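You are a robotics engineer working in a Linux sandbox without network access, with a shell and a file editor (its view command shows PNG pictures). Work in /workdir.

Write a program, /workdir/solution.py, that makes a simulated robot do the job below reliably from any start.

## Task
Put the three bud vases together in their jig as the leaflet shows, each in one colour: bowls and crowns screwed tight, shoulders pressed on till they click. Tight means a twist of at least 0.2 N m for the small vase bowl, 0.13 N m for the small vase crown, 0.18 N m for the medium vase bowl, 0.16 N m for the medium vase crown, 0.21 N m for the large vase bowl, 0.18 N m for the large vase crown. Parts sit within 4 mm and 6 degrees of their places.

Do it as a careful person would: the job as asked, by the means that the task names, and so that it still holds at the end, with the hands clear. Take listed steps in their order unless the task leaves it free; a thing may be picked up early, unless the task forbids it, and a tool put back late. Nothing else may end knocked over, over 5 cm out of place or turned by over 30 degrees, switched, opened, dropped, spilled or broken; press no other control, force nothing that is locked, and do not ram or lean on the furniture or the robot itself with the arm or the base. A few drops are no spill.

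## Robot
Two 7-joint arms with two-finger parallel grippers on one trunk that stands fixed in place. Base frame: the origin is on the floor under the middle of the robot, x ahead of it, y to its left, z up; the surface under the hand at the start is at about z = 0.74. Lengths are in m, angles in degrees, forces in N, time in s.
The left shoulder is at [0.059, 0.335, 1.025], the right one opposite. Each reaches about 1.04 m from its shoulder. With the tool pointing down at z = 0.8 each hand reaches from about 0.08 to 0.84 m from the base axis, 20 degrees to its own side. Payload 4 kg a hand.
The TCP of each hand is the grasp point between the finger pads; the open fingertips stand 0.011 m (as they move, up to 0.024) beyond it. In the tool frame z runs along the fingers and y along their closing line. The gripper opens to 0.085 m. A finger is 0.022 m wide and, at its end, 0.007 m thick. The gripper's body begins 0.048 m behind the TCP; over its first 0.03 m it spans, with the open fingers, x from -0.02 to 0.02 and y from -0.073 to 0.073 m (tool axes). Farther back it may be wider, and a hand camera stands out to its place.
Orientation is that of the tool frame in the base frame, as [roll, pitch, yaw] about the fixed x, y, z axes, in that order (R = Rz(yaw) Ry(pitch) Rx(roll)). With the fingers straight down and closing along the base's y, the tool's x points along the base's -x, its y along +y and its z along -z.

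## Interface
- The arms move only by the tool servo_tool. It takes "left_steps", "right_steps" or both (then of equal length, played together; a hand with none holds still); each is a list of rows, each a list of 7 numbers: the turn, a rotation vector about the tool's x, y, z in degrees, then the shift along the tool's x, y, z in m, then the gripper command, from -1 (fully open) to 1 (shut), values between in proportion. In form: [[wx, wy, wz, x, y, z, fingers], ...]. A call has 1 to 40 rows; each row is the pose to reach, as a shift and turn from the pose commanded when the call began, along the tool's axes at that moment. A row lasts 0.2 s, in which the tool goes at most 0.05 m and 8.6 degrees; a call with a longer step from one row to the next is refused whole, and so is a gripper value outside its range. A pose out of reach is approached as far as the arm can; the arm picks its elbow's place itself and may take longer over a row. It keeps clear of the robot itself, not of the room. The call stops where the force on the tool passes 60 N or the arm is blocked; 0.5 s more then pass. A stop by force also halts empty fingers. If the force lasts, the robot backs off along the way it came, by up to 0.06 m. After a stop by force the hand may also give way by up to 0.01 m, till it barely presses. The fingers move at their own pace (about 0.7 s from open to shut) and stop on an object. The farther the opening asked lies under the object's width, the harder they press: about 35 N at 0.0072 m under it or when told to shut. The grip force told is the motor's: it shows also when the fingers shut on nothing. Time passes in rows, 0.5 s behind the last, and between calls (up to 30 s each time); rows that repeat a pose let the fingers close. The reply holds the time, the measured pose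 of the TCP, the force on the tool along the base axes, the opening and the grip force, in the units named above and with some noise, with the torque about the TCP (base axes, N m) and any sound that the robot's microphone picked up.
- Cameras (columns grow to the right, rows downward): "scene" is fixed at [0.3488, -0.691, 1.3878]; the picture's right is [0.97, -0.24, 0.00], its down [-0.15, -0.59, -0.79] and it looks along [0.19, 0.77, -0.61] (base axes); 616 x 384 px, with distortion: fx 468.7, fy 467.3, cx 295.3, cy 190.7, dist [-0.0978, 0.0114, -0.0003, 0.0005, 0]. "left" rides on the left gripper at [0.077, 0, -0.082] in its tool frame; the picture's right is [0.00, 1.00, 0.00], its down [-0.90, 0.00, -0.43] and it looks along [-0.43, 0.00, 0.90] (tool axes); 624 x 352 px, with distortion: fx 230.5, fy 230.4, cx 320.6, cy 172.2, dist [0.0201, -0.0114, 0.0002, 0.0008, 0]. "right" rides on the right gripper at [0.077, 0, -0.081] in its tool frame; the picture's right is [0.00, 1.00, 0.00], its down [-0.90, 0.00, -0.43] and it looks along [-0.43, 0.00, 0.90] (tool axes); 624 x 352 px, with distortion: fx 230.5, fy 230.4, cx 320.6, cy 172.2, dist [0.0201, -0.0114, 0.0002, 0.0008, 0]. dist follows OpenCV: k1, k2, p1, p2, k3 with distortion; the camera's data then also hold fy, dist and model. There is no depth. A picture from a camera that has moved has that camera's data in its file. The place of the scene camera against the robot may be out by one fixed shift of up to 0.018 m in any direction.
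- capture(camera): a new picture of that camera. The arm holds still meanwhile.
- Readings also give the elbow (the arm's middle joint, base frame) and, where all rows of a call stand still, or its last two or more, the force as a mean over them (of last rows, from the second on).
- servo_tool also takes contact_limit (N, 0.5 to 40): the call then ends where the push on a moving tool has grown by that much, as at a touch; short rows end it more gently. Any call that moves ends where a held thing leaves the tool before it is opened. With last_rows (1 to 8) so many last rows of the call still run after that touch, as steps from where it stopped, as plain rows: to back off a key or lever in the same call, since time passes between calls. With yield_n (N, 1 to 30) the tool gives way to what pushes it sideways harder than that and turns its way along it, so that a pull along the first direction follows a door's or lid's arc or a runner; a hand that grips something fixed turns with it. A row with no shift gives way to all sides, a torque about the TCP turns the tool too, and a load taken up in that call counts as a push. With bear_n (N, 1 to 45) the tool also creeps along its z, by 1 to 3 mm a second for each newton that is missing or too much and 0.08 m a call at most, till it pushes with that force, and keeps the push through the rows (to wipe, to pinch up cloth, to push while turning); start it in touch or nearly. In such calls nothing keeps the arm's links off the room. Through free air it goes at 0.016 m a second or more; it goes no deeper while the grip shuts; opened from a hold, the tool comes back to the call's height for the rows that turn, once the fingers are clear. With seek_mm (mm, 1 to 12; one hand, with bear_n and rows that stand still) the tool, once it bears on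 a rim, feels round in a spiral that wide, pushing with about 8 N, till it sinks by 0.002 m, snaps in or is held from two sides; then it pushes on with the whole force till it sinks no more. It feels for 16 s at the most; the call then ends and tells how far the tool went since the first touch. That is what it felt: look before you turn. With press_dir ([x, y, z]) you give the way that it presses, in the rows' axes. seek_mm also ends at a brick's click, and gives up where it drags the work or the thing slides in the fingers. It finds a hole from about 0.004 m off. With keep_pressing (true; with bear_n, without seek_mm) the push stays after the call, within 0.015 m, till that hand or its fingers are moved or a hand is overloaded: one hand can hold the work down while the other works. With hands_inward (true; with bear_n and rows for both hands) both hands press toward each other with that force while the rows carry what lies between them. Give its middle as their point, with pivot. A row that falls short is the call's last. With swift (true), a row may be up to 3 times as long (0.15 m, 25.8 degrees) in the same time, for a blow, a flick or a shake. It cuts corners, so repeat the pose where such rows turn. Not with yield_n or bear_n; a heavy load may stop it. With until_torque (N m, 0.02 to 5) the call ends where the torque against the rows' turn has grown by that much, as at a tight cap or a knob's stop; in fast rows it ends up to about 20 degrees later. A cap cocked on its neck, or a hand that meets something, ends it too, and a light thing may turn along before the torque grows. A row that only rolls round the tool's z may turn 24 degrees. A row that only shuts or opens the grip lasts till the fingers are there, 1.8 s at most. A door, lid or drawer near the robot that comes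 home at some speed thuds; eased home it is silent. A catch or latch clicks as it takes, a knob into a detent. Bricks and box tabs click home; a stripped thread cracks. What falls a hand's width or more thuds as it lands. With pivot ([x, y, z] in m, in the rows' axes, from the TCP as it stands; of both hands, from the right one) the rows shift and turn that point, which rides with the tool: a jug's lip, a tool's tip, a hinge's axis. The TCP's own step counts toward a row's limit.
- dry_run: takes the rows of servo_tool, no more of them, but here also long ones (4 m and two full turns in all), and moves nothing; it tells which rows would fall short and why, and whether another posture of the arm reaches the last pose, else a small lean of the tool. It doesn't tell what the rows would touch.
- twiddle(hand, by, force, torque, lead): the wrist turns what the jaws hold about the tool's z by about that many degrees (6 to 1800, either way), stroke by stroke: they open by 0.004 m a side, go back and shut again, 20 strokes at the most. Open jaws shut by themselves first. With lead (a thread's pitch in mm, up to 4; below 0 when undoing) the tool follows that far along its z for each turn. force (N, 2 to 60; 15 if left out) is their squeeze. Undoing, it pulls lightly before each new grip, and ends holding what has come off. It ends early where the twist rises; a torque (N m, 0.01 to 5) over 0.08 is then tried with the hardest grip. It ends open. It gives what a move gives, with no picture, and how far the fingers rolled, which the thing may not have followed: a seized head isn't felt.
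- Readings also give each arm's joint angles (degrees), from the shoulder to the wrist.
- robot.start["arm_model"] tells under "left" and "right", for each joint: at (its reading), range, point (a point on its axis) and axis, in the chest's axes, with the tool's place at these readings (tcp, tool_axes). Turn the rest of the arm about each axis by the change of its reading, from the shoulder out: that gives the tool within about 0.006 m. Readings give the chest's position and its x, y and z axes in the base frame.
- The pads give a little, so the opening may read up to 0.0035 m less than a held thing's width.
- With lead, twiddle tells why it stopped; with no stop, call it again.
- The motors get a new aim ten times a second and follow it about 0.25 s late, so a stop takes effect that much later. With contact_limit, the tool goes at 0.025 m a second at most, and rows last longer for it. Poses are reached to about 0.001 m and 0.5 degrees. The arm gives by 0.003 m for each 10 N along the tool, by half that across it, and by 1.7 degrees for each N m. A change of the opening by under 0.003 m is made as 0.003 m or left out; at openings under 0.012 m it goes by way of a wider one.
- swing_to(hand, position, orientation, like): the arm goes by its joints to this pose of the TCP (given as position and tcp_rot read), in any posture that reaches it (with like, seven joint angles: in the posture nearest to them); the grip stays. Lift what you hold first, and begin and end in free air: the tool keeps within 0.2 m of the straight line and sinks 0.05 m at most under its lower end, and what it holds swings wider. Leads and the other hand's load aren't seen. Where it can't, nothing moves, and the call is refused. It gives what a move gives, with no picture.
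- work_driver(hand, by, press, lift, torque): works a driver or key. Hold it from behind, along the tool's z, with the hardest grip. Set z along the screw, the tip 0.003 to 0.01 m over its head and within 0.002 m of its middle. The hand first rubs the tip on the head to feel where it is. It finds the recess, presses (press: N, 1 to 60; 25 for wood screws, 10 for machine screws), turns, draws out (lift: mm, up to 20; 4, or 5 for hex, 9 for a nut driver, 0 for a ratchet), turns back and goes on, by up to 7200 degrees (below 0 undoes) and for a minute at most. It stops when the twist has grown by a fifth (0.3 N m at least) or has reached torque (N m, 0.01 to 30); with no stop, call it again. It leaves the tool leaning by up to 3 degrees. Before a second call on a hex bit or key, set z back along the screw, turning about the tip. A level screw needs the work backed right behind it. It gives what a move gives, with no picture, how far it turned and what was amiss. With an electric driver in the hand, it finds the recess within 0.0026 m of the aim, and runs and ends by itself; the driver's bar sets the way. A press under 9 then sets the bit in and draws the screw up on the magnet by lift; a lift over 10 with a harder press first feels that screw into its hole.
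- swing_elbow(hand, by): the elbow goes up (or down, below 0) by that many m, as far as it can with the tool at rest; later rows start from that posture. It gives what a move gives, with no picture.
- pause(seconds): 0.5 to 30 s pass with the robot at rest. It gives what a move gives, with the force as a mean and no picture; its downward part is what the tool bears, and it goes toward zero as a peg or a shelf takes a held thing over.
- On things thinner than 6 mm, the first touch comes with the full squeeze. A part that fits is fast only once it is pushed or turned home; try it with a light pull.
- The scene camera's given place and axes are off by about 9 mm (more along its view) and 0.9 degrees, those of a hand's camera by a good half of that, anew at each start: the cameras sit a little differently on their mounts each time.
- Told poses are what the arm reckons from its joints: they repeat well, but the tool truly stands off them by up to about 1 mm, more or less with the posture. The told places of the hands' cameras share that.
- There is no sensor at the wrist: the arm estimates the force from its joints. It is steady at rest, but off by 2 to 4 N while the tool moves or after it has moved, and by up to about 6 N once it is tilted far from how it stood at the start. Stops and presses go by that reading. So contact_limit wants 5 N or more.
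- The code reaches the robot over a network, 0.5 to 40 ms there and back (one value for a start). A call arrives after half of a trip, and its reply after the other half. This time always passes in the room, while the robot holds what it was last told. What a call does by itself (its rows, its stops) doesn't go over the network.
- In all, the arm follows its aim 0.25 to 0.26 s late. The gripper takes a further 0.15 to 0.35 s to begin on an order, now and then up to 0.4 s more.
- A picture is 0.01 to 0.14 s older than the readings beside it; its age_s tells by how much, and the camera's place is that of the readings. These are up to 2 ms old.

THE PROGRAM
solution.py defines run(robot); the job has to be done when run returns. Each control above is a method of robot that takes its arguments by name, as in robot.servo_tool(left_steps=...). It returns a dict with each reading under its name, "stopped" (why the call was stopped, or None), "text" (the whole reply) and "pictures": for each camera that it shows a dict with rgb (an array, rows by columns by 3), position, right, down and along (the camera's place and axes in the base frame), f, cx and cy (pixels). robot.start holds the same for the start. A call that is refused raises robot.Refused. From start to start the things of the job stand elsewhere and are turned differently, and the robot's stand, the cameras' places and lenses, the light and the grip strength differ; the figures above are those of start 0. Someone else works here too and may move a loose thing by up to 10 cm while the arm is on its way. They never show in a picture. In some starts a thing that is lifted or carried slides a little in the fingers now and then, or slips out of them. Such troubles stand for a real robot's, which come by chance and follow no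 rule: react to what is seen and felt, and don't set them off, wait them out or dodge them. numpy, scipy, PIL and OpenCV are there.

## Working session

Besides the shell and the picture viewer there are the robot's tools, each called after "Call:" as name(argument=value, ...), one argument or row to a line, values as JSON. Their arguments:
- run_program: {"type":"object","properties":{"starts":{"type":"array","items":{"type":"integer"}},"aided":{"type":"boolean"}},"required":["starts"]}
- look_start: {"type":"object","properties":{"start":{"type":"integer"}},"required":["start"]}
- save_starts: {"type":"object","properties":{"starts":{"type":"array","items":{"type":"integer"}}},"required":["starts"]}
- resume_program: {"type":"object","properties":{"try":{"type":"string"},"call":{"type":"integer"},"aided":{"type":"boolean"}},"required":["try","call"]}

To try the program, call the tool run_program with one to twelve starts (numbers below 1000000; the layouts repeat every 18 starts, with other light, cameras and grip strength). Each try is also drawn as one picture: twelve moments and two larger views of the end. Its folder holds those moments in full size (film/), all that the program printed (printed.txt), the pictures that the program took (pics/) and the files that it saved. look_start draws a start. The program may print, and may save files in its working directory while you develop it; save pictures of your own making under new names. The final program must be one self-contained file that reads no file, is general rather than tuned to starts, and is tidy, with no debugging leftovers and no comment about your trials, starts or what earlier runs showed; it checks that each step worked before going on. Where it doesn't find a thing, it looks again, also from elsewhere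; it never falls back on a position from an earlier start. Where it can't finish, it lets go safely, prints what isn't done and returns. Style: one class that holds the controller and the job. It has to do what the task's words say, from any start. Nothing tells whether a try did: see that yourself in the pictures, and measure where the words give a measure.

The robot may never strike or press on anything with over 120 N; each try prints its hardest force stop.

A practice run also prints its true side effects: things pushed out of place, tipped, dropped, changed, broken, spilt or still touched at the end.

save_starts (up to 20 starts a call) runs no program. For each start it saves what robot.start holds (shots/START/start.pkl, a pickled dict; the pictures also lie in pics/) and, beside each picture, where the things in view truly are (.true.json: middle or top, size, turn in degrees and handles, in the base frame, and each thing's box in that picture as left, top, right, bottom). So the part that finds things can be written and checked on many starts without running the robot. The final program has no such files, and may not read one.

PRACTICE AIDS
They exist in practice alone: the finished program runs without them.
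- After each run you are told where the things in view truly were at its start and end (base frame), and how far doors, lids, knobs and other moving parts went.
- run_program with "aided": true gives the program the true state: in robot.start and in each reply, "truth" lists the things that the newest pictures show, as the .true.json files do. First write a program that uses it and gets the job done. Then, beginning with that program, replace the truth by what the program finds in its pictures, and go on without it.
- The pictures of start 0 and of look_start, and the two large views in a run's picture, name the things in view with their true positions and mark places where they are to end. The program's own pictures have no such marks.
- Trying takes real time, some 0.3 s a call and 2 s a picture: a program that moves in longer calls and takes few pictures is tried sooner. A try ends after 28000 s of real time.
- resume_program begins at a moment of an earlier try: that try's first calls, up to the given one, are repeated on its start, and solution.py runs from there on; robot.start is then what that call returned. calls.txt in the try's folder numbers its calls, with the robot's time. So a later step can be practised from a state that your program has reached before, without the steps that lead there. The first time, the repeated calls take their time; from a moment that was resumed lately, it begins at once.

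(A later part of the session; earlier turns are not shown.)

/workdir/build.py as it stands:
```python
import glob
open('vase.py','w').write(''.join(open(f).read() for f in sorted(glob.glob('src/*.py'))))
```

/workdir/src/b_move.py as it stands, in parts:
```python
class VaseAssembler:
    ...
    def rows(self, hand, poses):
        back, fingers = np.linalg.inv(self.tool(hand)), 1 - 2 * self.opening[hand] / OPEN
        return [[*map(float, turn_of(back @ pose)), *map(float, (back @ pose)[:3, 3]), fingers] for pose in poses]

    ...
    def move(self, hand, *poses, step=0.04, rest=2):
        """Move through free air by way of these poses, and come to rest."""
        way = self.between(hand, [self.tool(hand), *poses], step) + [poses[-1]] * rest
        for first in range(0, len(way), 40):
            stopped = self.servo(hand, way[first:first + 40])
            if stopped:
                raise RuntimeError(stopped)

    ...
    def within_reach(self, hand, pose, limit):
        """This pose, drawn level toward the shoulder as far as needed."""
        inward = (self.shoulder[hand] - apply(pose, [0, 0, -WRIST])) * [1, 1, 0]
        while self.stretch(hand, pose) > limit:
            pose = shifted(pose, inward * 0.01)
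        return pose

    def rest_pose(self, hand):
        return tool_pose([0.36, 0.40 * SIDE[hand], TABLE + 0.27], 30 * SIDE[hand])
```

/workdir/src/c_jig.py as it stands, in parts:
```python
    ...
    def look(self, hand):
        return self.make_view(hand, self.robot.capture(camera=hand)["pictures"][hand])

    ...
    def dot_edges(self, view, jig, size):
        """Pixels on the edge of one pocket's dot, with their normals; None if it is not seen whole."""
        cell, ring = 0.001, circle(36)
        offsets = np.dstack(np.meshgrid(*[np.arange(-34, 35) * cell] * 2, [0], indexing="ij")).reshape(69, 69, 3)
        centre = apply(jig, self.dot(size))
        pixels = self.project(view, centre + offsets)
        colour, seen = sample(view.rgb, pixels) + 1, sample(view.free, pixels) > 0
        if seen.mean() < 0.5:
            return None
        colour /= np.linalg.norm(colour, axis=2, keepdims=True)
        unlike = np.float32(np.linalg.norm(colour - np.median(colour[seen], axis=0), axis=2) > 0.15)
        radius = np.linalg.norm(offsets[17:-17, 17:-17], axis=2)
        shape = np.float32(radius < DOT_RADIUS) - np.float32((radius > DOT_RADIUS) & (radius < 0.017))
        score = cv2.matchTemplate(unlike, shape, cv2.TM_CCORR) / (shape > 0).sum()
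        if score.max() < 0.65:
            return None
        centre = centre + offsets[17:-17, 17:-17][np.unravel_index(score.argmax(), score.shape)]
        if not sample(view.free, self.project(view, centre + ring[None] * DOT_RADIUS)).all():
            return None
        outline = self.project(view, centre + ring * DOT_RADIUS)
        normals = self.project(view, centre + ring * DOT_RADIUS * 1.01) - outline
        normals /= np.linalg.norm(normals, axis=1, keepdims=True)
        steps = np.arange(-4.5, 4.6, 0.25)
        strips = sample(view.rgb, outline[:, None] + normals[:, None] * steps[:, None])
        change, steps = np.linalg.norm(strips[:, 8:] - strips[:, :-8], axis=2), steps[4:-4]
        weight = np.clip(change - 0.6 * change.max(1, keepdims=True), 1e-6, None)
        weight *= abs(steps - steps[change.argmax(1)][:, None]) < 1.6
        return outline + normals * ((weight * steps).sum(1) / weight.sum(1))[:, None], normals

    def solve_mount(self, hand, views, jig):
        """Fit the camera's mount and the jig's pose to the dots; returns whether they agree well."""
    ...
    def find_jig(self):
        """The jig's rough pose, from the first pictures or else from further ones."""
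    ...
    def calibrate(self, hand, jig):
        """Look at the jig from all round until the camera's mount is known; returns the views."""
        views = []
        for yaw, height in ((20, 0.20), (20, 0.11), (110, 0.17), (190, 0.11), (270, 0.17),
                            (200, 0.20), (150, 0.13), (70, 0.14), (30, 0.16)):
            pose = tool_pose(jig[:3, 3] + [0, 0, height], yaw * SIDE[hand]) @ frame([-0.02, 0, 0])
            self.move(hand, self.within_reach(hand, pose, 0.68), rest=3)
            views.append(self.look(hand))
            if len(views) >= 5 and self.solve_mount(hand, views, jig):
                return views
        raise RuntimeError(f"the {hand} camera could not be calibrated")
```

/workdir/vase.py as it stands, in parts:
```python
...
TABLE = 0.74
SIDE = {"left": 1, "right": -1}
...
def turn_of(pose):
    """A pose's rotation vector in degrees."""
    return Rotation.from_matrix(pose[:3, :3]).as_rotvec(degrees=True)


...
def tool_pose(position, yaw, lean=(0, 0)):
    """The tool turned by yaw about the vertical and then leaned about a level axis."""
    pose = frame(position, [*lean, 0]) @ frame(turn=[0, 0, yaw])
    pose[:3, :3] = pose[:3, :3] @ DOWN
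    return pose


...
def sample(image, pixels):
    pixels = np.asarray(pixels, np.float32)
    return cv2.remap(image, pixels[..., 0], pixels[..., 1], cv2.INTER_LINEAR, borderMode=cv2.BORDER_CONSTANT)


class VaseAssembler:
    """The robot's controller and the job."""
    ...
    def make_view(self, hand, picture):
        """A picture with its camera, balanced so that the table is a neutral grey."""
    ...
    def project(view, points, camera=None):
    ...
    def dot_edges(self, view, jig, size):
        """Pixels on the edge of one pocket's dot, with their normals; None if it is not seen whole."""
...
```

```bash
cd /workdir; cat xlib.py; cat mech.py; cat vlib.py; ls runs runs/004_start0 | head -50
```

```text
import numpy as np, pickle, os, time
from scipy.spatial.transform import Rotation as R
def down(yaw, pitch=0, roll=0):
    return R.from_euler('z',yaw,degrees=True)*R.from_euler('y',pitch,degrees=True)*R.from_euler('x',roll,degrees=True)*R.from_euler('xyz',[180,0,180],degrees=True)
def ext(w):
    s=(w/2-0.005)/0.057
    return 0.011+0.93*0.057*(np.sqrt(1-s*s)-np.cos(np.radians(41)))
def cmd(w): return float(np.clip(1-2*w/0.085,-1,1))
class X:
    def __init__(s,robot,verbose=True):
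        s.r=robot; s.last=robot.start; s.g={'left':-1,'right':-1}; s.shots=[]; s.v=verbose
        s.truth={t['name']:t for t in robot.start.get('truth',[])}
    def pose(s,h): return np.array(s.last[h+'_position']),R.from_euler('xyz',s.last[h+'_tcp_rot'],degrees=True)
    def rep(s,h,tag):
        l=s.last
        extra=[x for x in l['text'].split('\n') if not x.startswith(('left_','right_','chest','time_s','left joints','right joints'))]
        print(tag,h,'t',l['time_s'],l[h+'_position'],l[h+'_tcp_rot'],'F',l[h+'_force'],'T',l[h+'_torque'],'w',l[h+'_gripper_width'],l[h+'_grasp_force'],[e[:70] for e in extra])
    def go(s,h,p,q=None,step=0.04,hold=0,**kw):
        p0,q0=s.pose(h); q=q0 if q is None else q
        d=q0.inv().apply(np.array(p)-p0); w=(q0.inv()*q).as_rotvec(degrees=True)
        n=int(max(np.ceil(np.linalg.norm(d)/step),np.ceil(np.linalg.norm(w)/8),1))
        rows=[list(map(float,np.r_[w*k/n,d*k/n,s.g[h]])) for k in list(range(1,n+1))+[n]*hold]
        s.last=s.r.servo_tool(**{h+'_steps':rows},**kw)
        p1,q1=s.pose(h)
        if s.v or (s.last['stopped'] and 'asked' not in s.last['stopped']): print('go',h,n,np.round(p,4),'err',np.round((p1-p)*1000,1),np.round((q.inv()*q1).as_rotvec(degrees=True),2),s.last['stopped'],s.last['time_s'],s.last[h+'_joint angles'])
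    def grip(s,h,w):
        s.g[h]=cmd(w); s.last=s.r.servo_tool(**{h+'_steps':[[0,0,0,0,0,0,s.g[h]]]})
    def swing(s,h,p,q,**kw):
        s.last=s.r.swing_to(hand=h,position=list(map(float,p)),orientation=list(map(float,q.as_euler('xyz',degrees=True))),**kw)
        print('swing',h,s.last['stopped'],s.last[h+'_joint angles'])
    def snap(s,h,tag):
        c=s.r.capture(camera=h); d=dict(s.last); d.update(c); d['tag']=tag; d['hand']=h; s.shots.append(d)
        for t in c.get('truth',[]): s.truth[t['name']]=t
    def save(s): pickle.dump(s.shots,open('shots.pkl','wb'))
from xlib import *
class M(X):
    J={'left':np.array([0.5112,0.0802]),'right':np.array([0.5118,0.0798])}
    def tr(x,h):
        x.snap(h,'t'); print('   ',[(t['name'][12:],t['centre'],t['yaw'],t['tilt']) for t in x.shots[-1]['truth'] if t['name'].startswith('medium') and abs(t['centre'][0]-0.511)<0.03])
    def fine(x,h,p,q):
        for k in range(4):
            x.go(h,p,q,hold=2)
            if np.linalg.norm((x.pose(h)[0]-p)[:2])<0.0004: break
    def pick(x,h,n,w,tip,qf):
        for k in range(4):
            p,q=x.pose(h); x.grip(h,min(0.085,w+0.02)); x.go(h,[p[0],p[1],0.96],q); x.snap(h,'pre'); t=x.truth[n]; c=t['centre']; q=qf(t['yaw']); print('truth',t)
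            x.go(h,[c[0],c[1],0.96],q)
            z=0.74+tip+ext(w); x.go(h,[c[0],c[1],z+0.04],q); x.snap(h,'near')
            if x.truth[n]['centre']!=c: print('moved'); continue
            x.fine(h,np.array([c[0],c[1],z]),q); x.snap(h,'at'); x.grip(h,0); x.rep(h,n); off=x.pose(h)[0][2]-0.74
            if x.last[h+'_gripper_width']<0.003: continue
            x.snap(h,n+' table'); x.go(h,[c[0],c[1],0.95],q); return off
    def bring(x,h,n,w,tip,qf,q,z0,z1):
        for k in range(4):
            off=x.pick(h,n,w,tip,qf)
            x.go(h,np.r_[x.J[h],0.95],q); x.go(h,np.r_[x.J[h],z0+off+0.005],q); x.fine(h,np.r_[x.J[h],z0+off+0.004],q); x.rep(h,'hover'); x.snap(h,n+' hover')
            if x.last[h+'_gripper_width']>0.003: break
        x.go(h,np.r_[x.J[h],z1+off-0.003],q,step=0.002,contact_limit=6); x.rep(h,'down'); print('   bottom z',round(x.pose(h)[0][2]-off,4),'want',z1); x.tr(h); return off
    def away(x,h,w):
        x.grip(h,w+0.015); p,q=x.pose(h); x.go(h,[p[0],p[1],0.96],q); x.tr(h)
import numpy as np, cv2, pickle
from scipy.spatial.transform import Rotation as R
from scipy.optimize import least_squares
np.set_printoptions(precision=3,suppress=True,linewidth=160)
def campose(p,m=np.zeros(6)):
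    A=np.array([p['right'],p['down'],p['along']]).T
    U,_,V=np.linalg.svd(A); A=U@V
    return p['position']+A@m[:3], A@R.from_rotvec(m[3:6]).as_matrix()
def proj(p,P,m=np.zeros(6),fs=1.0):
    C,A=campose(p,m); X=(np.asarray(P)-C)@A; x=X[...,0]/X[...,2]; y=X[...,1]/X[...,2]
    k1,k2,p1,p2,k3=p['dist']; r=x*x+y*y; g=1+r*(k1+r*(k2+r*k3))
    return np.stack([p['cx']+fs*p['f']*(x*g+2*p1*x*y+p2*(r+2*x*x)),p['cy']+fs*p['fy']*(y*g+p1*(r+2*y*y)+2*p2*x*y)],-1)
def sample(im,uv):
    return cv2.remap(im,uv[...,0].astype(np.float32),uv[...,1].astype(np.float32),cv2.INTER_LINEAR,borderMode=cv2.BORDER_REPLICATE)
def edges(im,uv,n,reach):
    t=np.arange(-reach-1,reach+1.01,0.25); pr=sample(im,uv[:,None]+n[:,None]*t[None,:,None])
    g=pr[:,8:]-pr[:,:-8]; g=np.linalg.norm(g,axis=2) if g.ndim==3 else -g
    t=t[4:-4]; k=g.argmax(1); pk=g.max(1)
    w=np.clip(g-0.6*pk[:,None],0,None)*(abs(t[None]-t[k][:,None])<1.6)
    return (w*t).sum(1)/(w.sum(1)+1e-9),pk
def ortho(p,x0,x1,y0,y1,z,res,m=np.zeros(6)):
    X,Y=np.meshgrid(np.arange(x1,x0,-res),np.arange(y1,y0,-res),indexing='ij')
    return sample(p['rgb'],proj(p,np.stack([X,Y,X*0+z],-1),m))
runs:
002_start0
003_start0
004_start0
005_start0
006_start0
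007_start0
008_start0
009_start0
010_start0

runs/004_start0:
calls.txt
film
film.png
pics
printed.txt
shots.pkl
solution.py
```

View /workdir/start0/pics/000_scene.png

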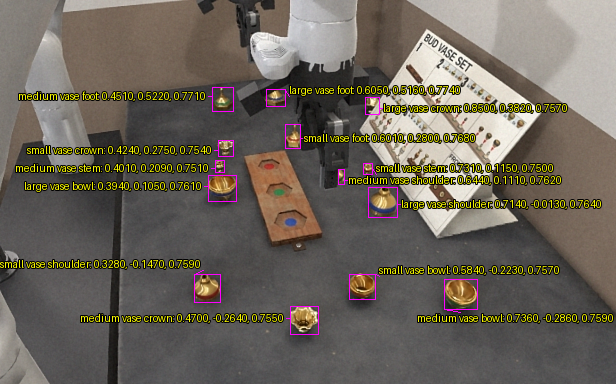

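View /workdir/start0/pics/000_left.png

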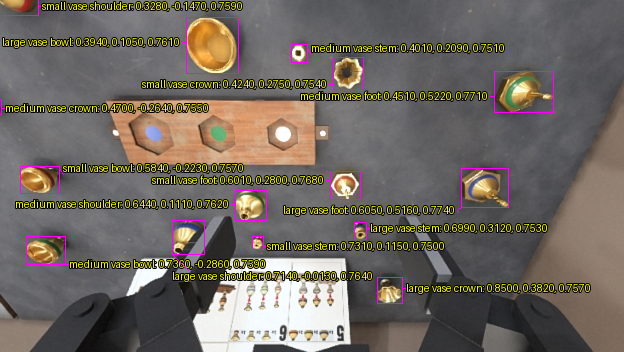

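```bash
cd /workdir; rm -f v/*.png; python3 -c "
import pickle,numpy as np,cv2
ims=[]
for k in range(18):
    s=pickle.load(open(f'shots/{k}/start.pkl','rb'))
    ims.append(s['pictures']['left' if k%2 else 'right']['rgb'])
for j in range(2):
    m=np.vstack([np.hstack(ims[j*9+i*3:j*9+i*3+3]) for i in range(3)])
    cv2.imwrite(f'v/m{j}.png',m[...,::-1])
print(s.keys()); print({k:(v if k!='rgb' else 0) for k,v in s['pictures']['left'].items()})
"
```

```text
dict_keys(['stopped', 'text', 'time_s', 'left_position', 'left_tcp_rot', 'left_force', 'left_torque', 'left_gripper_width', 'left_grasp_force', 'left_joint angles', 'left_elbow', 'right_position', 'right_tcp_rot', 'right_force', 'right_torque', 'right_gripper_width', 'right_grasp_force', 'right_joint angles', 'right_elbow', 'chest position', 'chest axes', 'pictures', 'arm_model'])
{'position': array([0.4635, 0.0515, 1.1552]), 'right': array([8.e-04, 1.e+00, 1.e-03]), 'down': array([ 0.902 , -0.0011,  0.4317]), 'along': array([ 4.317e-01,  6.000e-04, -9.020e-01]), 'f': 230.5, 'cx': 320.6, 'cy': 172.2, 'fy': 230.4, 'dist': array([ 0.0201, -0.0114,  0.0002,  0.0008,  0.    ]), 'model': 'radial', 'age_s': 0.095, 'rgb': 0}
```

View /workdir/v/m0.png

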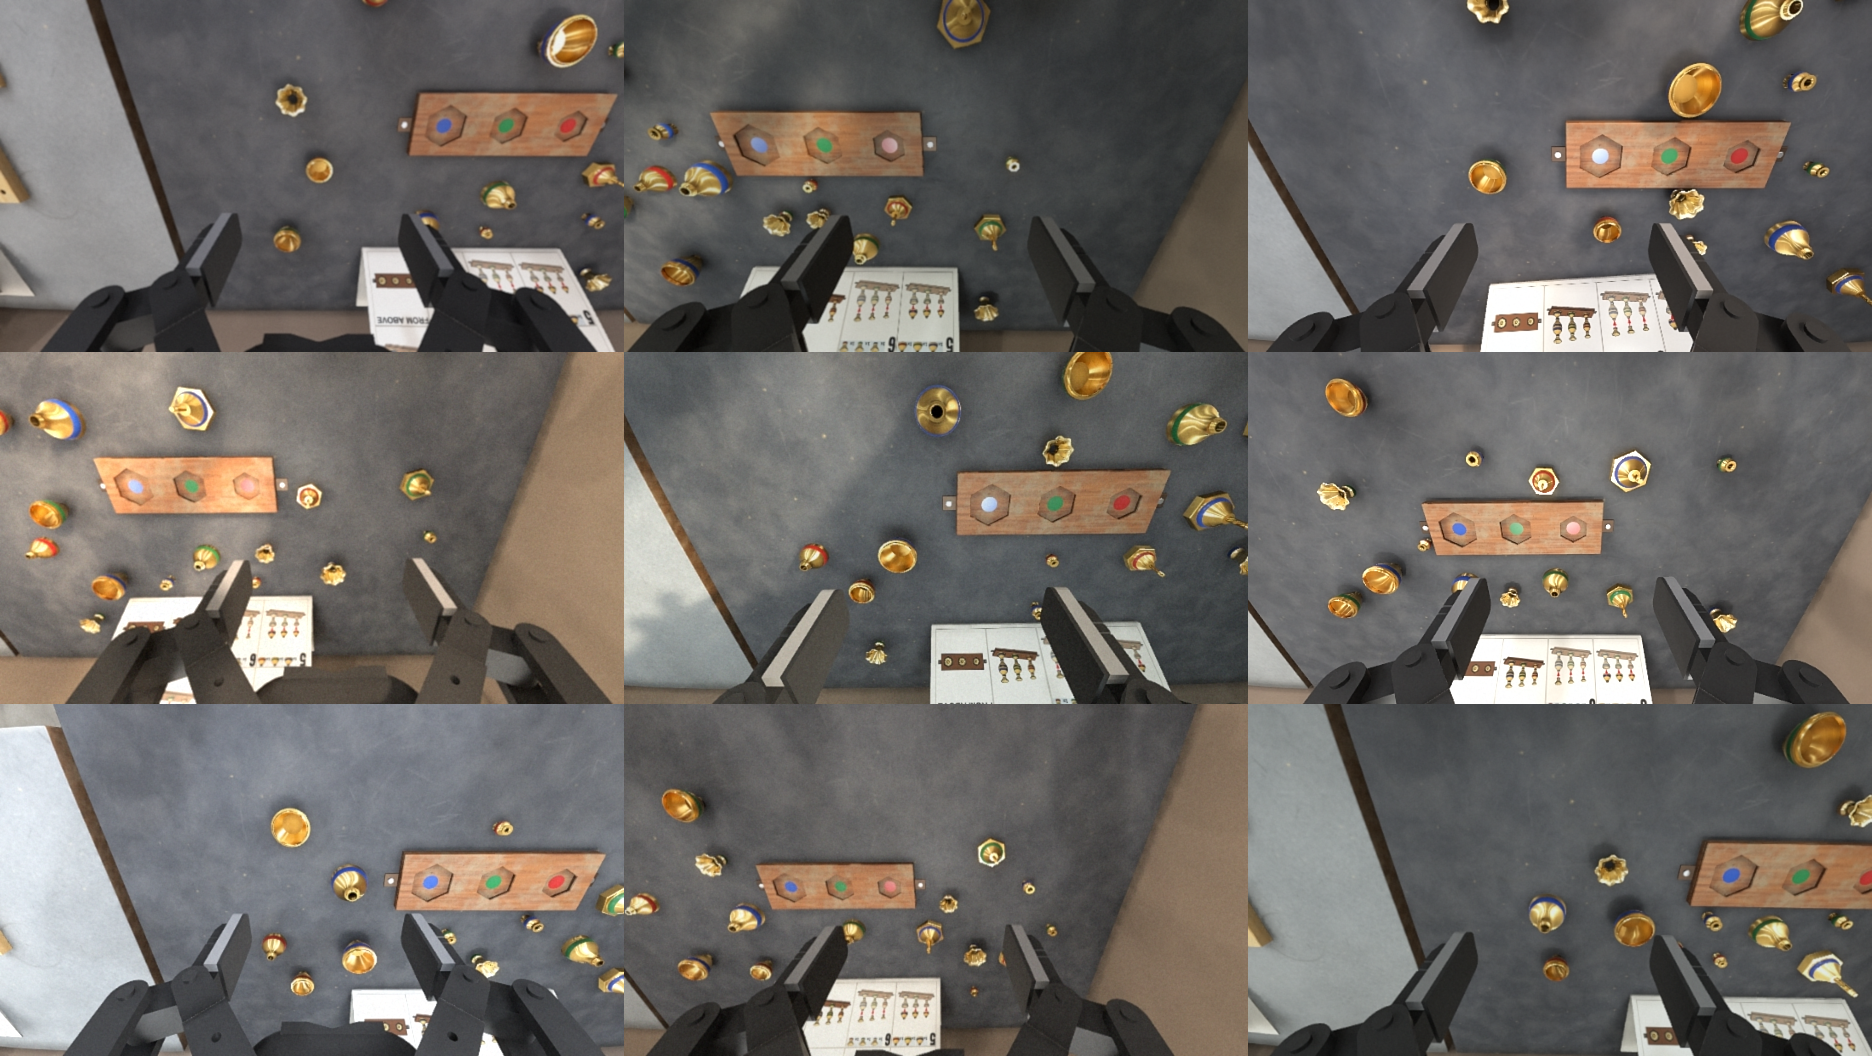

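View /workdir/v/m1.png

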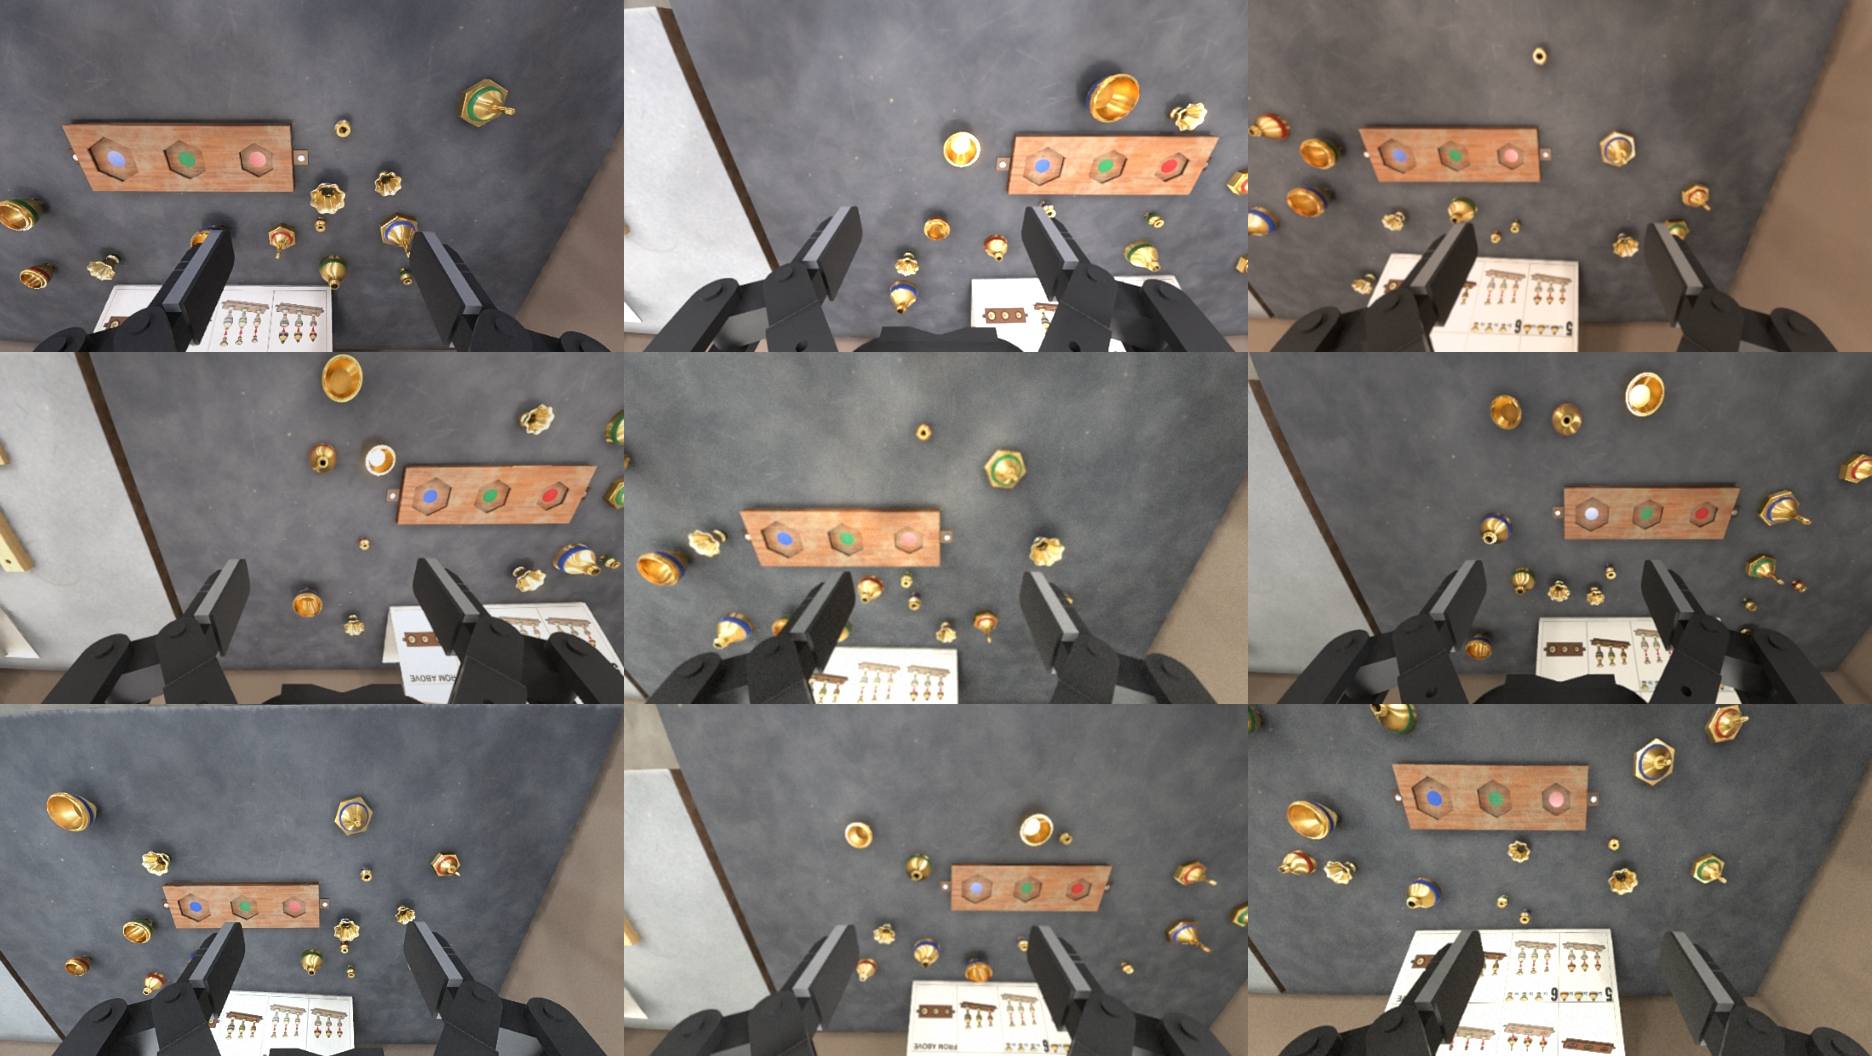

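```bash
cd /workdir; df -h . | tail -1; rm -f v/*.png; cat > t_ortho.py <<'E'
from vase import *
import pickle,types
ims=[]
for k in range(18):
    s=pickle.load(open(f'shots/{k}/start.pkl','rb'))
    A=VaseAssembler(types.SimpleNamespace(start=s))
    x,y=np.meshgrid(np.arange(1.15,0.2,-.004),np.arange(0.85,-0.85,-.004),indexing='ij')
    out=np.zeros(x.shape+(3,))
    for h in ('right','left'):
        v=A.make_view(h,s['pictures'][h]); px=A.project(v,np.dstack([x,y,0*x+TABLE]))
        m=(sample(v.free,px)>0)&((y*SIDE[h]>0)|(out.sum(2)==0)); out[m]=sample(v.rgb,px)[m]
    out=np.uint8(np.clip(out,0,255))
    for yy in np.arange(-.8,.81,.1): cv2.line(out,(int((0.85-yy)/.004),0),(int((0.85-yy)/.004),300 if abs(yy)<.01 or abs(abs(yy)-.5)<.01 else 6),(255,255,0),1)
    for xx in (0.4,.6,.8,1.0): cv2.line(out,(0,int((1.15-xx)/.004)),(8,int((1.15-xx)/.004)),(255,255,0),1)
    cv2.putText(out,str(k),(10,20),0,.6,(0,255,255),2)
    ims.append(out)
ims+=[ims[0]*0]*2
cv2.imwrite('v/o.png',np.vstack([np.hstack(ims[i*4:i*4+4]) for i in range(5)])[...,::-1])
print(s['arm_model']['left'])
E
python3 build.py; python3 t_ortho.py
```

```text
/dev/vda        252G  1.6G   80G   2% /
{'at': [23.04, 36.1, -15.83, 51.89, 9.29, 93.03, 144.56], 'range': [[-175.0, 175.0], [-126.0, 126.0], [-175.0, 175.0], [2.0, 145.0], [-175.0, 175.0], [-117.0, 117.0], [-175.0, 175.0]], 'point': [[0.06, 0.33, -0.1284], [0.0621, 0.3349, 0.0], [0.1787, 0.2923, 0.17], [0.289, 0.2387, 0.341], [0.4549, 0.1129, 0.353], [0.5409, 0.0514, 0.3586], [0.5409, 0.0513, 0.1911]], 'axis': [[0.0, 0.0, -1.0], [0.3914, 0.9202, 0.0], [0.5421, -0.2306, 0.808], [0.5794, 0.799, -0.1607], [0.8134, -0.5793, 0.0527], [0.58, 0.8146, 0.0005], [0.0002, 0.0005, -1.0]], 'slides': [False, False, False, False, False, False, False], 'tcp': [0.5409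, 0.0514, 0.0491], 'tool_axes': [[-1.0, 0.0002, -0.0002], [0.0002, 1.0, 0.0005], [0.0002, 0.0005, -1.0]]}
```

View /workdir/v/o.png

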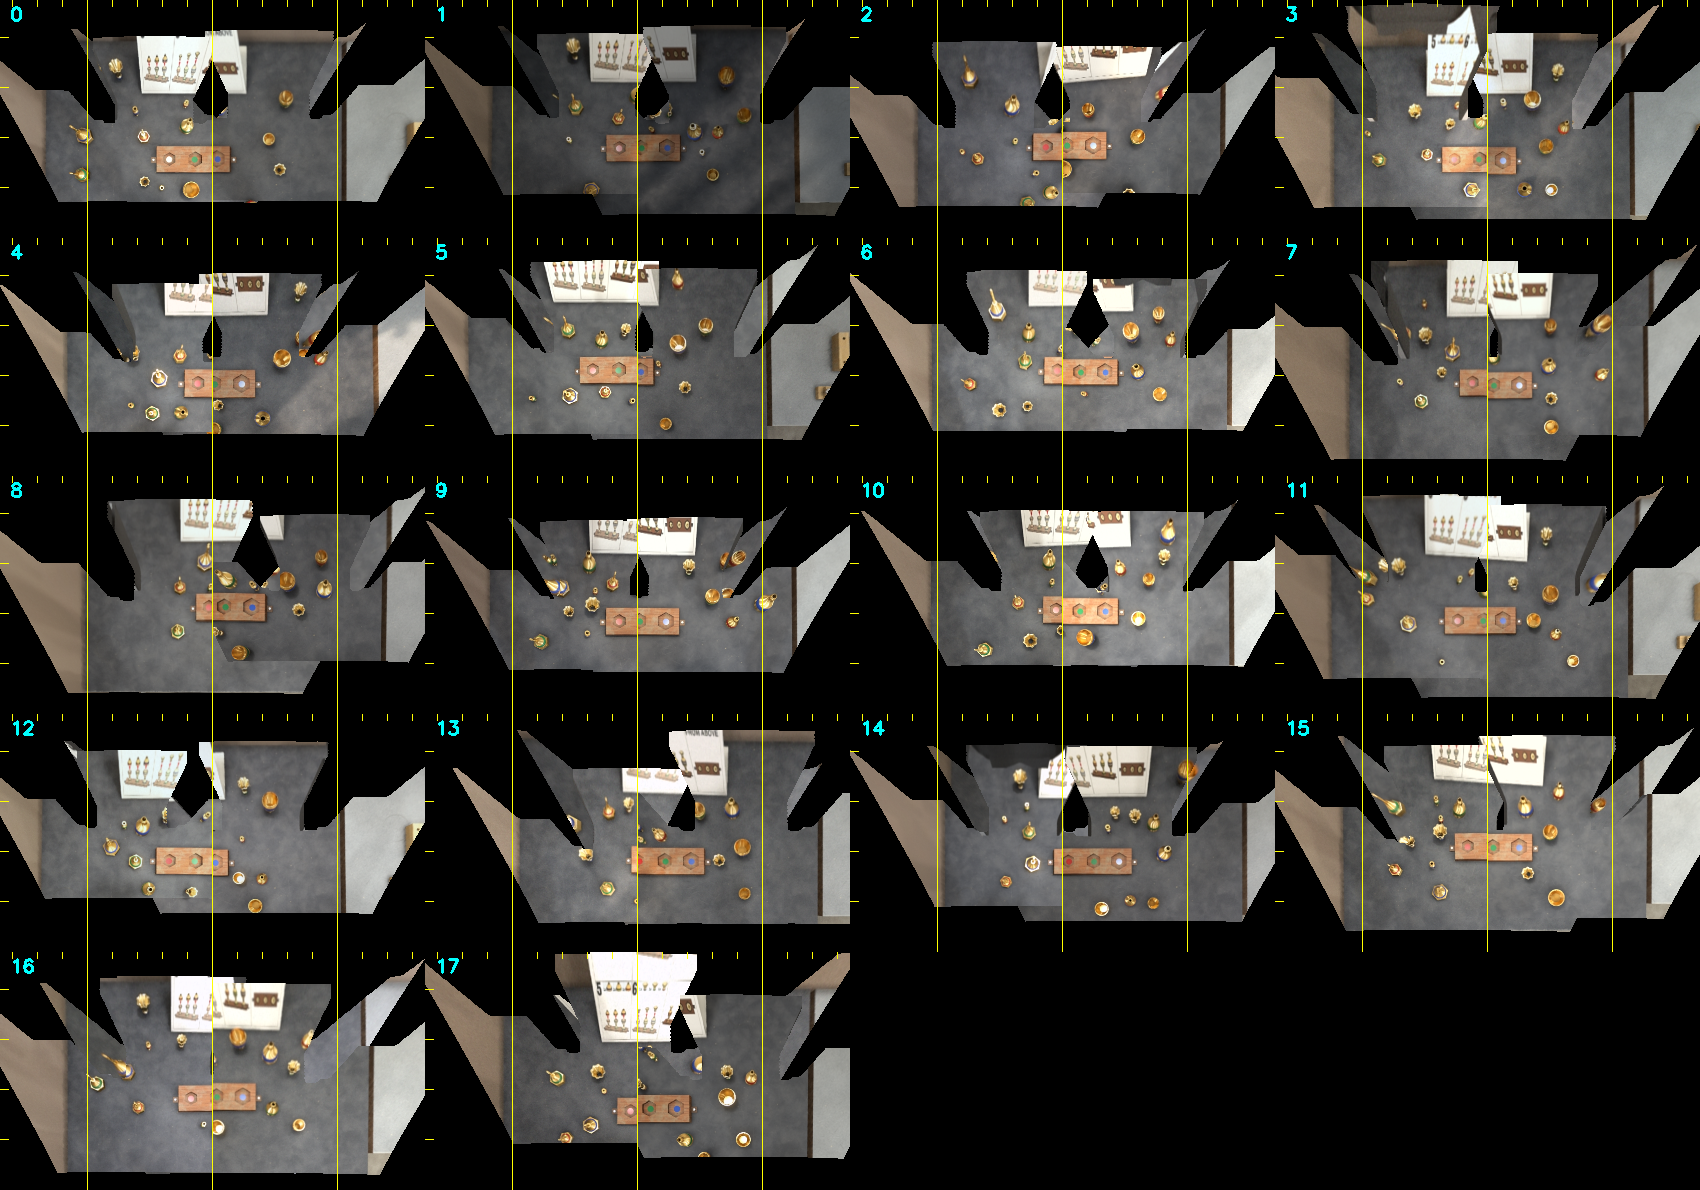

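```bash
cd /workdir; python3 - <<'E'
import re
s=open('src/c_jig.py').read()
s=s.replace('''np.arange(-34, 35) * cell] * 2, [0], indexing="ij")).reshape(69, 69, 3)''','''np.arange(-47, 48) * cell] * 2, [0], indexing="ij")).reshape(95, 95, 3)''')
s=s.replace('''            if len(views) >= 5 and self.solve_mount(hand, views, jig):
                return views''','''            if len(views) >= 5 and self.solve_mount(hand, views, jig) and self.solve_mount(hand, views, self.jig[hand]):
                return views''')
open('src/c_jig.py','w').write(s)
s=open('src/b_move.py').read()
s=s.replace("[0.36, 0.40 * SIDE[hand], TABLE + 0.27]","[0.3, 0.32 * SIDE[hand], TABLE + 0.28]")
open('src/b_move.py','w').write(s)
E
cat > dev.py <<'E'
"""Development helpers: record every call, and replay a recording offline."""
import pickle, time, traceback, numpy as np, cv2, glob, json, os
class Recorder:
    def __init__(s, robot):
        s._r = robot; s.start = robot.start; s.Refused = robot.Refused; s.truth = {}; s.n = 0
        s.f = open('calls.pkl', 'wb'); s._log('start', {}, robot.start, 0); s.spent = {}
    def _log(s, name, kw, rep, dt):
        d = rep
        if isinstance(rep, dict):
            d = dict(rep)
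            d['pictures'] = {k: {**p, 'rgb': cv2.imencode('.png', p['rgb'])[1]} for k, p in rep.get('pictures', {}).items()}
            for t in rep.get('truth', []): s.truth[t['name']] = t
        pickle.dump((name, kw, d, dt), s.f); s.f.flush()
    def __getattr__(s, name):
        f = getattr(s._r, name)
        def g(**kw):
            t = time.time(); s.n += 1
            try: rep = f(**kw)
            except s.Refused as e:
                s._log(name, kw, 'REFUSED ' + str(e), 0); raise
            dt = time.time() - t; a = s.spent.setdefault(name, [0, 0]); a[0] += 1; a[1] += dt
            s._log(name, kw, rep, dt); return rep
        return g
def load(path):
    out = []
    with open(os.path.join(path, 'calls.pkl'), 'rb') as f:
        while True:
            try: c = pickle.load(f)
            except (EOFError, pickle.UnpicklingError): return out
            out.append(c)
def unpack(rep):
    d = dict(rep); d['pictures'] = {k: {**p, 'rgb': cv2.imdecode(p['rgb'], 1)} for k, p in rep['pictures'].items()}; return d
class Diverged(BaseException): pass
class Replayer:
    class Refused(Exception): pass
    def __init__(s, path):
        s.calls = load(path); s.n = 0; s.truth = {}; s.start = s._get(s.calls[0][2])
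    def _get(s, rep):
        for t in rep.get('truth', []): s.truth[t['name']] = t
        return unpack(rep)
    def __getattr__(s, name):
        def g(**kw):
            s.n += 1
            if s.n >= len(s.calls) or s.calls[s.n][0] != name: raise Diverged(f'{s.n} {name}')
            rep = s.calls[s.n][2]
            if isinstance(rep, str): raise s.Refused(rep)
            return s._get(rep)
        return g
E
cat > solution.py <<'E'
import sys; sys.path.insert(0,'/workdir')
from vase import *
import dev,time
def run(robot):
    robot=dev.Recorder(robot); A=VaseAssembler(robot); t=time.time()
    jig=A.find_jig()
    for h,s in SIDE.items(): A.move(h,A.rest_pose(h))
    for h,s in SIDE.items():
        v=A.calibrate(h,jig); jig=A.jig[h]
        print(h,len(v),np.round(A.mount[h][:3,3]*1000,2),np.round(turn_of(A.mount[h]),2),np.round(jig[:3,3],4),np.round(turn_of(jig),2))
        x0,y0=jig[:2,3]
        for dx,dy,lean in ((-0.14,0.1,0),(0.0,0.12,0),(0.14,0.1,20),(0.14,0.36,20),(0,0.36,0),(-0.14,0.36,0)):
            pose=A.within_reach(h,tool_pose([x0+dx,y0+dy*s,TABLE+0.21],15*s,(0,-lean)),0.69)
            A.move(h,pose,rest=3); A.look(h); print(A.reading[h+'_position'],A.reading[h+'_joint angles'],A.reading[h+'_elbow'])
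        A.move(h,A.rest_pose(h))
    r=robot.dry_run(left_steps=A.rows('left',[tool_pose([0.5,0.3,0.9],30),tool_pose([0.5,0.3,0.9],-60),tool_pose([0.9,0.3,0.9],30)]))
    print({k:v for k,v in r.items()})
    print(robot.spent,time.time()-t,A.reading['time_s'])
E
python3 build.py
```

```text
(no output)
```

Call:
run_program(
  starts=[1,13,4],
  aided=true,
)

```text
start 1: the program crashed; ended at 32 s after 20 calls; force stops 0; side effects: none; picture: runs/011_start1/film.png
truly, at the start (base frame, m): small vase foot middle [0.678, 0.082, 0.768], turned 66.0 degrees; small vase stem middle [0.633, -0.06, 0.75], turned -123.0 degrees; medium vase foot middle [0.722, 0.247, 0.771], turned 58.0 degrees; medium vase stem middle [0.592, 0.271, 0.751], turned 28.0 degrees; large vase foot middle [0.4, 0.187, 0.774], turned 73.0 degrees; large vase stem middle [0.54, -0.255, 0.753], turned 66.0 degrees; small vase bowl middle [0.454, -0.296, 0.757], turned -58.0 degrees; small vase shoulder middle [0.623, -0.316, 0.759], turned -24.0 degrees; small vase crown middle [0.694, -0.054, 0.754], turned 88.0 degrees; medium vase bowl middle [0.671, -0.411, 0.759], turned -122.0 degrees; medium vase shoulder middle [0.769, 0.011, 0.762], turned -59.0 degrees; medium vase crown middle [0.7, -0.124, 0.755], turned 3.0 degrees; large vase bowl middle [0.813, -0.347, 0.761], turned 85.0 degrees; large vase shoulder middle [0.622, -0.226, 0.764], turned -56.0 degrees; large vase crown middle [0.927, 0.252, 0.757], turned -100.0 degrees
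truly, at the end (base frame, m): small vase foot middle [0.678, 0.082, 0.768], turned 66.0 degrees; small vase stem middle [0.633, -0.06, 0.75], turned -123.0 degrees; medium vase foot middle [0.722, 0.247, 0.771], turned 58.0 degrees; medium vase stem middle [0.592, 0.271, 0.751], turned 28.0 degrees; large vase foot middle [0.4, 0.187, 0.774], turned 73.0 degrees; large vase stem middle [0.54, -0.255, 0.753], turned 66.0 degrees; small vase bowl middle [0.454, -0.296, 0.757], turned -58.0 degrees; small vase shoulder middle [0.623, -0.316, 0.759], turned -24.0 degrees; small vase crown middle [0.694, -0.054, 0.754], turned 88.0 degrees; medium vase bowl middle [0.671, -0.411, 0.759], turned -122.0 degrees; medium vase shoulder middle [0.769, 0.011, 0.762], turned -59.0 degrees; medium vase crown middle [0.7, -0.124, 0.755], turned 3.0 degrees; large vase bowl middle [0.813, -0.347, 0.761], turned 85.0 degrees; large vase shoulder middle [0.622, -0.226, 0.764], turned -56.0 degrees; large vase crown middle [0.927, 0.252, 0.757], turned -100.0 degrees; leaflet middle [0.926, -0.02, 0.873], turned -90.0 degrees
Traceback (most recent call last):
  File "solution.py", line 9, in run
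    v=A.calibrate(h,jig); jig=A.jig[h]
  File "/workdir/vase.py", line 346, in calibrate
    raise RuntimeError(f"the {hand} camera could not be calibrated")
RuntimeError: the left camera could not be calibrated

start 13: the program crashed; ended at 33 s after 20 calls; force stops 0; side effects: none; picture: runs/011_start13/film.png
truly, at the start (base frame, m): small vase foot middle [0.746, 0.118, 0.768], turned 81.0 degrees; small vase stem middle [0.401, 0.01, 0.75], turned 68.0 degrees; medium vase foot middle [0.45, 0.124, 0.771], turned -5.0 degrees; medium vase stem middle [0.643, -0.029, 0.751], turned 7.0 degrees; large vase foot middle [0.705, 0.244, 0.774], turned 30.0 degrees; large vase stem middle [0.691, -0.017, 0.753], turned -142.0 degrees; small vase bowl middle [0.436, -0.425, 0.757], turned -90.0 degrees; small vase shoulder middle [0.665, -0.097, 0.759], turned 2.0 degrees; small vase crown middle [0.764, 0.041, 0.754], turned 164.0 degrees; medium vase bowl middle [0.742, -0.253, 0.759], turned 5.0 degrees; medium vase shoulder middle [0.769, -0.177, 0.762], turned 80.0 degrees; medium vase crown middle [0.56, -0.33, 0.755], turned -178.0 degrees; large vase bowl middle [0.604, -0.417, 0.761], turned 138.0 degrees; large vase shoulder middle [0.764, -0.377, 0.764], turned 138.0 degrees; large vase crown middle [0.572, 0.195, 0.757], turned 21.0 degrees
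truly, at the end (base frame, m): small vase foot middle [0.746, 0.118, 0.768], turned 81.0 degrees; small vase stem middle [0.401, 0.01, 0.75], turned 68.0 degrees; medium vase foot middle [0.45, 0.124, 0.771], turned -5.0 degrees; medium vase stem middle [0.643, -0.029, 0.751], turned 7.0 degrees; large vase foot middle [0.705, 0.244, 0.774], turned 30.0 degrees; large vase stem middle [0.691, -0.017, 0.753], turned -142.0 degrees; small vase bowl middle [0.436, -0.425, 0.757], turned -90.0 degrees; small vase shoulder middle [0.665, -0.097, 0.759], turned 2.0 degrees; small vase crown middle [0.764, 0.041, 0.754], turned 164.0 degrees; medium vase bowl middle [0.742, -0.253, 0.759], turned 5.0 degrees; medium vase shoulder middle [0.769, -0.177, 0.762], turned 80.0 degrees; medium vase crown middle [0.56, -0.33, 0.755], turned -178.0 degrees; large vase bowl middle [0.604, -0.417, 0.761], turned 138.0 degrees; large vase shoulder middle [0.764, -0.377, 0.764], turned 138.0 degrees; large vase crown middle [0.572, 0.195, 0.757], turned 21.0 degrees; leaflet middle [0.927, -0.149, 0.873], turned -92.0 degrees
Traceback (most recent call last):
  File "solution.py", line 9, in run
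    v=A.calibrate(h,jig); jig=A.jig[h]
  File "/workdir/vase.py", line 346, in calibrate
    raise RuntimeError(f"the {hand} camera could not be calibrated")
RuntimeError: the left camera could not be calibrated

start 4: the program crashed; ended at 32 s after 20 calls; force stops 0; side effects: none; picture: runs/011_start4/film.png
truly, at the start (base frame, m): small vase foot middle [0.665, 0.146, 0.768], turned -1.0 degrees; small vase stem middle [0.666, -0.005, 0.75], turned -134.0 degrees; medium vase foot middle [0.45, 0.249, 0.771], turned -85.0 degrees; medium vase stem middle [0.48, 0.326, 0.751], turned 110.0 degrees; large vase foot middle [0.579, 0.223, 0.774], turned -164.0 degrees; large vase stem middle [0.78, -0.013, 0.753], turned 67.0 degrees; small vase bowl middle [0.718, -0.335, 0.757], turned 172.0 degrees; small vase shoulder middle [0.655, -0.414, 0.759], turned 114.0 degrees; small vase crown middle [0.483, -0.039, 0.754], turned 141.0 degrees; medium vase bowl middle [0.398, -0.026, 0.759], turned -142.0 degrees; medium vase shoulder middle [0.454, 0.14, 0.762], turned 22.0 degrees; medium vase crown middle [0.886, -0.333, 0.755], turned -172.0 degrees; large vase bowl middle [0.637, -0.263, 0.761], turned 10.0 degrees; large vase shoulder middle [0.434, -0.196, 0.764], turned 42.0 degrees; large vase crown middle [0.66, 0.315, 0.757], turned -173.0 degrees
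truly, at the end (base frame, m): small vase foot middle [0.665, 0.146, 0.768], turned -1.0 degrees; small vase stem middle [0.666, -0.005, 0.75], turned -134.0 degrees; medium vase foot middle [0.45, 0.249, 0.771], turned -85.0 degrees; medium vase stem middle [0.48, 0.326, 0.751], turned 110.0 degrees; large vase foot middle [0.579, 0.223, 0.774], turned -164.0 degrees; large vase stem middle [0.78, -0.013, 0.753], turned 67.0 degrees; small vase bowl middle [0.718, -0.335, 0.757], turned 172.0 degrees; small vase shoulder middle [0.655, -0.414, 0.759], turned 114.0 degrees; small vase crown middle [0.483, -0.039, 0.754], turned 141.0 degrees; medium vase bowl middle [0.398, -0.026, 0.759], turned -142.0 degrees; medium vase shoulder middle [0.454, 0.14, 0.762], turned 22.0 degrees; medium vase crown middle [0.886, -0.333, 0.755], turned -172.0 degrees; large vase bowl middle [0.637, -0.263, 0.761], turned 10.0 degrees; large vase shoulder middle [0.434, -0.196, 0.764], turned 42.0 degrees; large vase crown middle [0.66, 0.315, 0.757], turned -173.0 degrees; leaflet middle [0.921, -0.007, 0.873], turned -89.0 degrees
Traceback (most recent call last):
  File "solution.py", line 9, in run
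    v=A.calibrate(h,jig); jig=A.jig[h]
  File "/workdir/vase.py", line 346, in calibrate
    raise RuntimeError(f"the {hand} camera could not be calibrated")
RuntimeError: the left camera could not be calibrated
```

```bash
cd /workdir; ls runs; for d in runs/01[1-3]*; do cat $d/printed.txt; done
```

```text
002_start0
003_start0
004_start0
005_start0
006_start0
007_start0
008_start0
009_start0
010_start0
011_start1
011_start13
011_start4
Traceback (most recent call last):
  File "solution.py", line 9, in run
    v=A.calibrate(h,jig); jig=A.jig[h]
  File "/workdir/vase.py", line 346, in calibrate
    raise RuntimeError(f"the {hand} camera could not be calibrated")
RuntimeError: the left camera could not be calibrated
Traceback (most recent call last):
  File "solution.py", line 9, in run
    v=A.calibrate(h,jig); jig=A.jig[h]
  File "/workdir/vase.py", line 346, in calibrate
    raise RuntimeError(f"the {hand} camera could not be calibrated")
RuntimeError: the left camera could not be calibrated
Traceback (most recent call last):
  File "solution.py", line 9, in run
    v=A.calibrate(h,jig); jig=A.jig[h]
  File "/workdir/vase.py", line 346, in calibrate
    raise RuntimeError(f"the {hand} camera could not be calibrated")
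RuntimeError: the left camera could not be calibrated
```

```bash
cd /workdir; cat > t_cal.py <<'E'
from vase import *
import dev,sys
np.set_printoptions(precision=3,suppress=True,linewidth=170)
R=dev.Replayer(sys.argv[1]); A=VaseAssembler(R); views=[]
lk=A.look
def look(h): v=lk(h); views.append(v); return v
A.look=look
jig=A.find_jig(); print(jig[:3,3],turn_of(jig))
for h in SIDE: A.move(h,A.rest_pose(h))
try: A.calibrate('left',jig)
except RuntimeError as e: print(e)
ims=[]
for v in views:
    im=np.uint8(np.clip(v.rgb*(0.5+0.5*v.free[...,None]),0,255)).copy()
    for s in range(3):
        e=A.dot_edges(v,jig,s); print(e is not None,end=' ')
        if e:
            for p in e[0]: im[int(p[1]+.5),int(p[0]+.5)]=(255,255,0)
    print(); ims.append(im)
ims+=[ims[0]*0]*9
cv2.imwrite('v/c.png',np.vstack([np.hstack(ims[i*3:i*3+3]) for i in range(3)])[...,::-1])
print(A.mount,A.jig)
E
rm -f v/*.png; python3 t_cal.py runs/011_start1
```

```text
[ 0.551 -0.021  0.74 ] [0. 0. 0.]
the left camera could not be calibrated
True True True 
True True True 
True True False 
True True True 
False True True 
True True True 
True True True 
True True False 
True True True 
{'left': array([[ 1.   , -0.   , -0.007,  0.003],
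       [ 0.   ,  1.   ,  0.007,  0.001],
       [ 0.007, -0.007,  1.   ,  0.007],
       [ 0.   ,  0.   ,  0.   ,  1.   ]]), 'right': array([[1., 0., 0., 0.],
       [0., 1., 0., 0.],
       [0., 0., 1., 0.],
       [0., 0., 0., 1.]])} {'left': array([[ 1.   ,  0.01 ,  0.   ,  0.546],
       [-0.01 ,  1.   ,  0.   , -0.035],
       [ 0.   ,  0.   ,  1.   ,  0.74 ],
       [ 0.   ,  0.   ,  0.   ,  1.   ]])}
```

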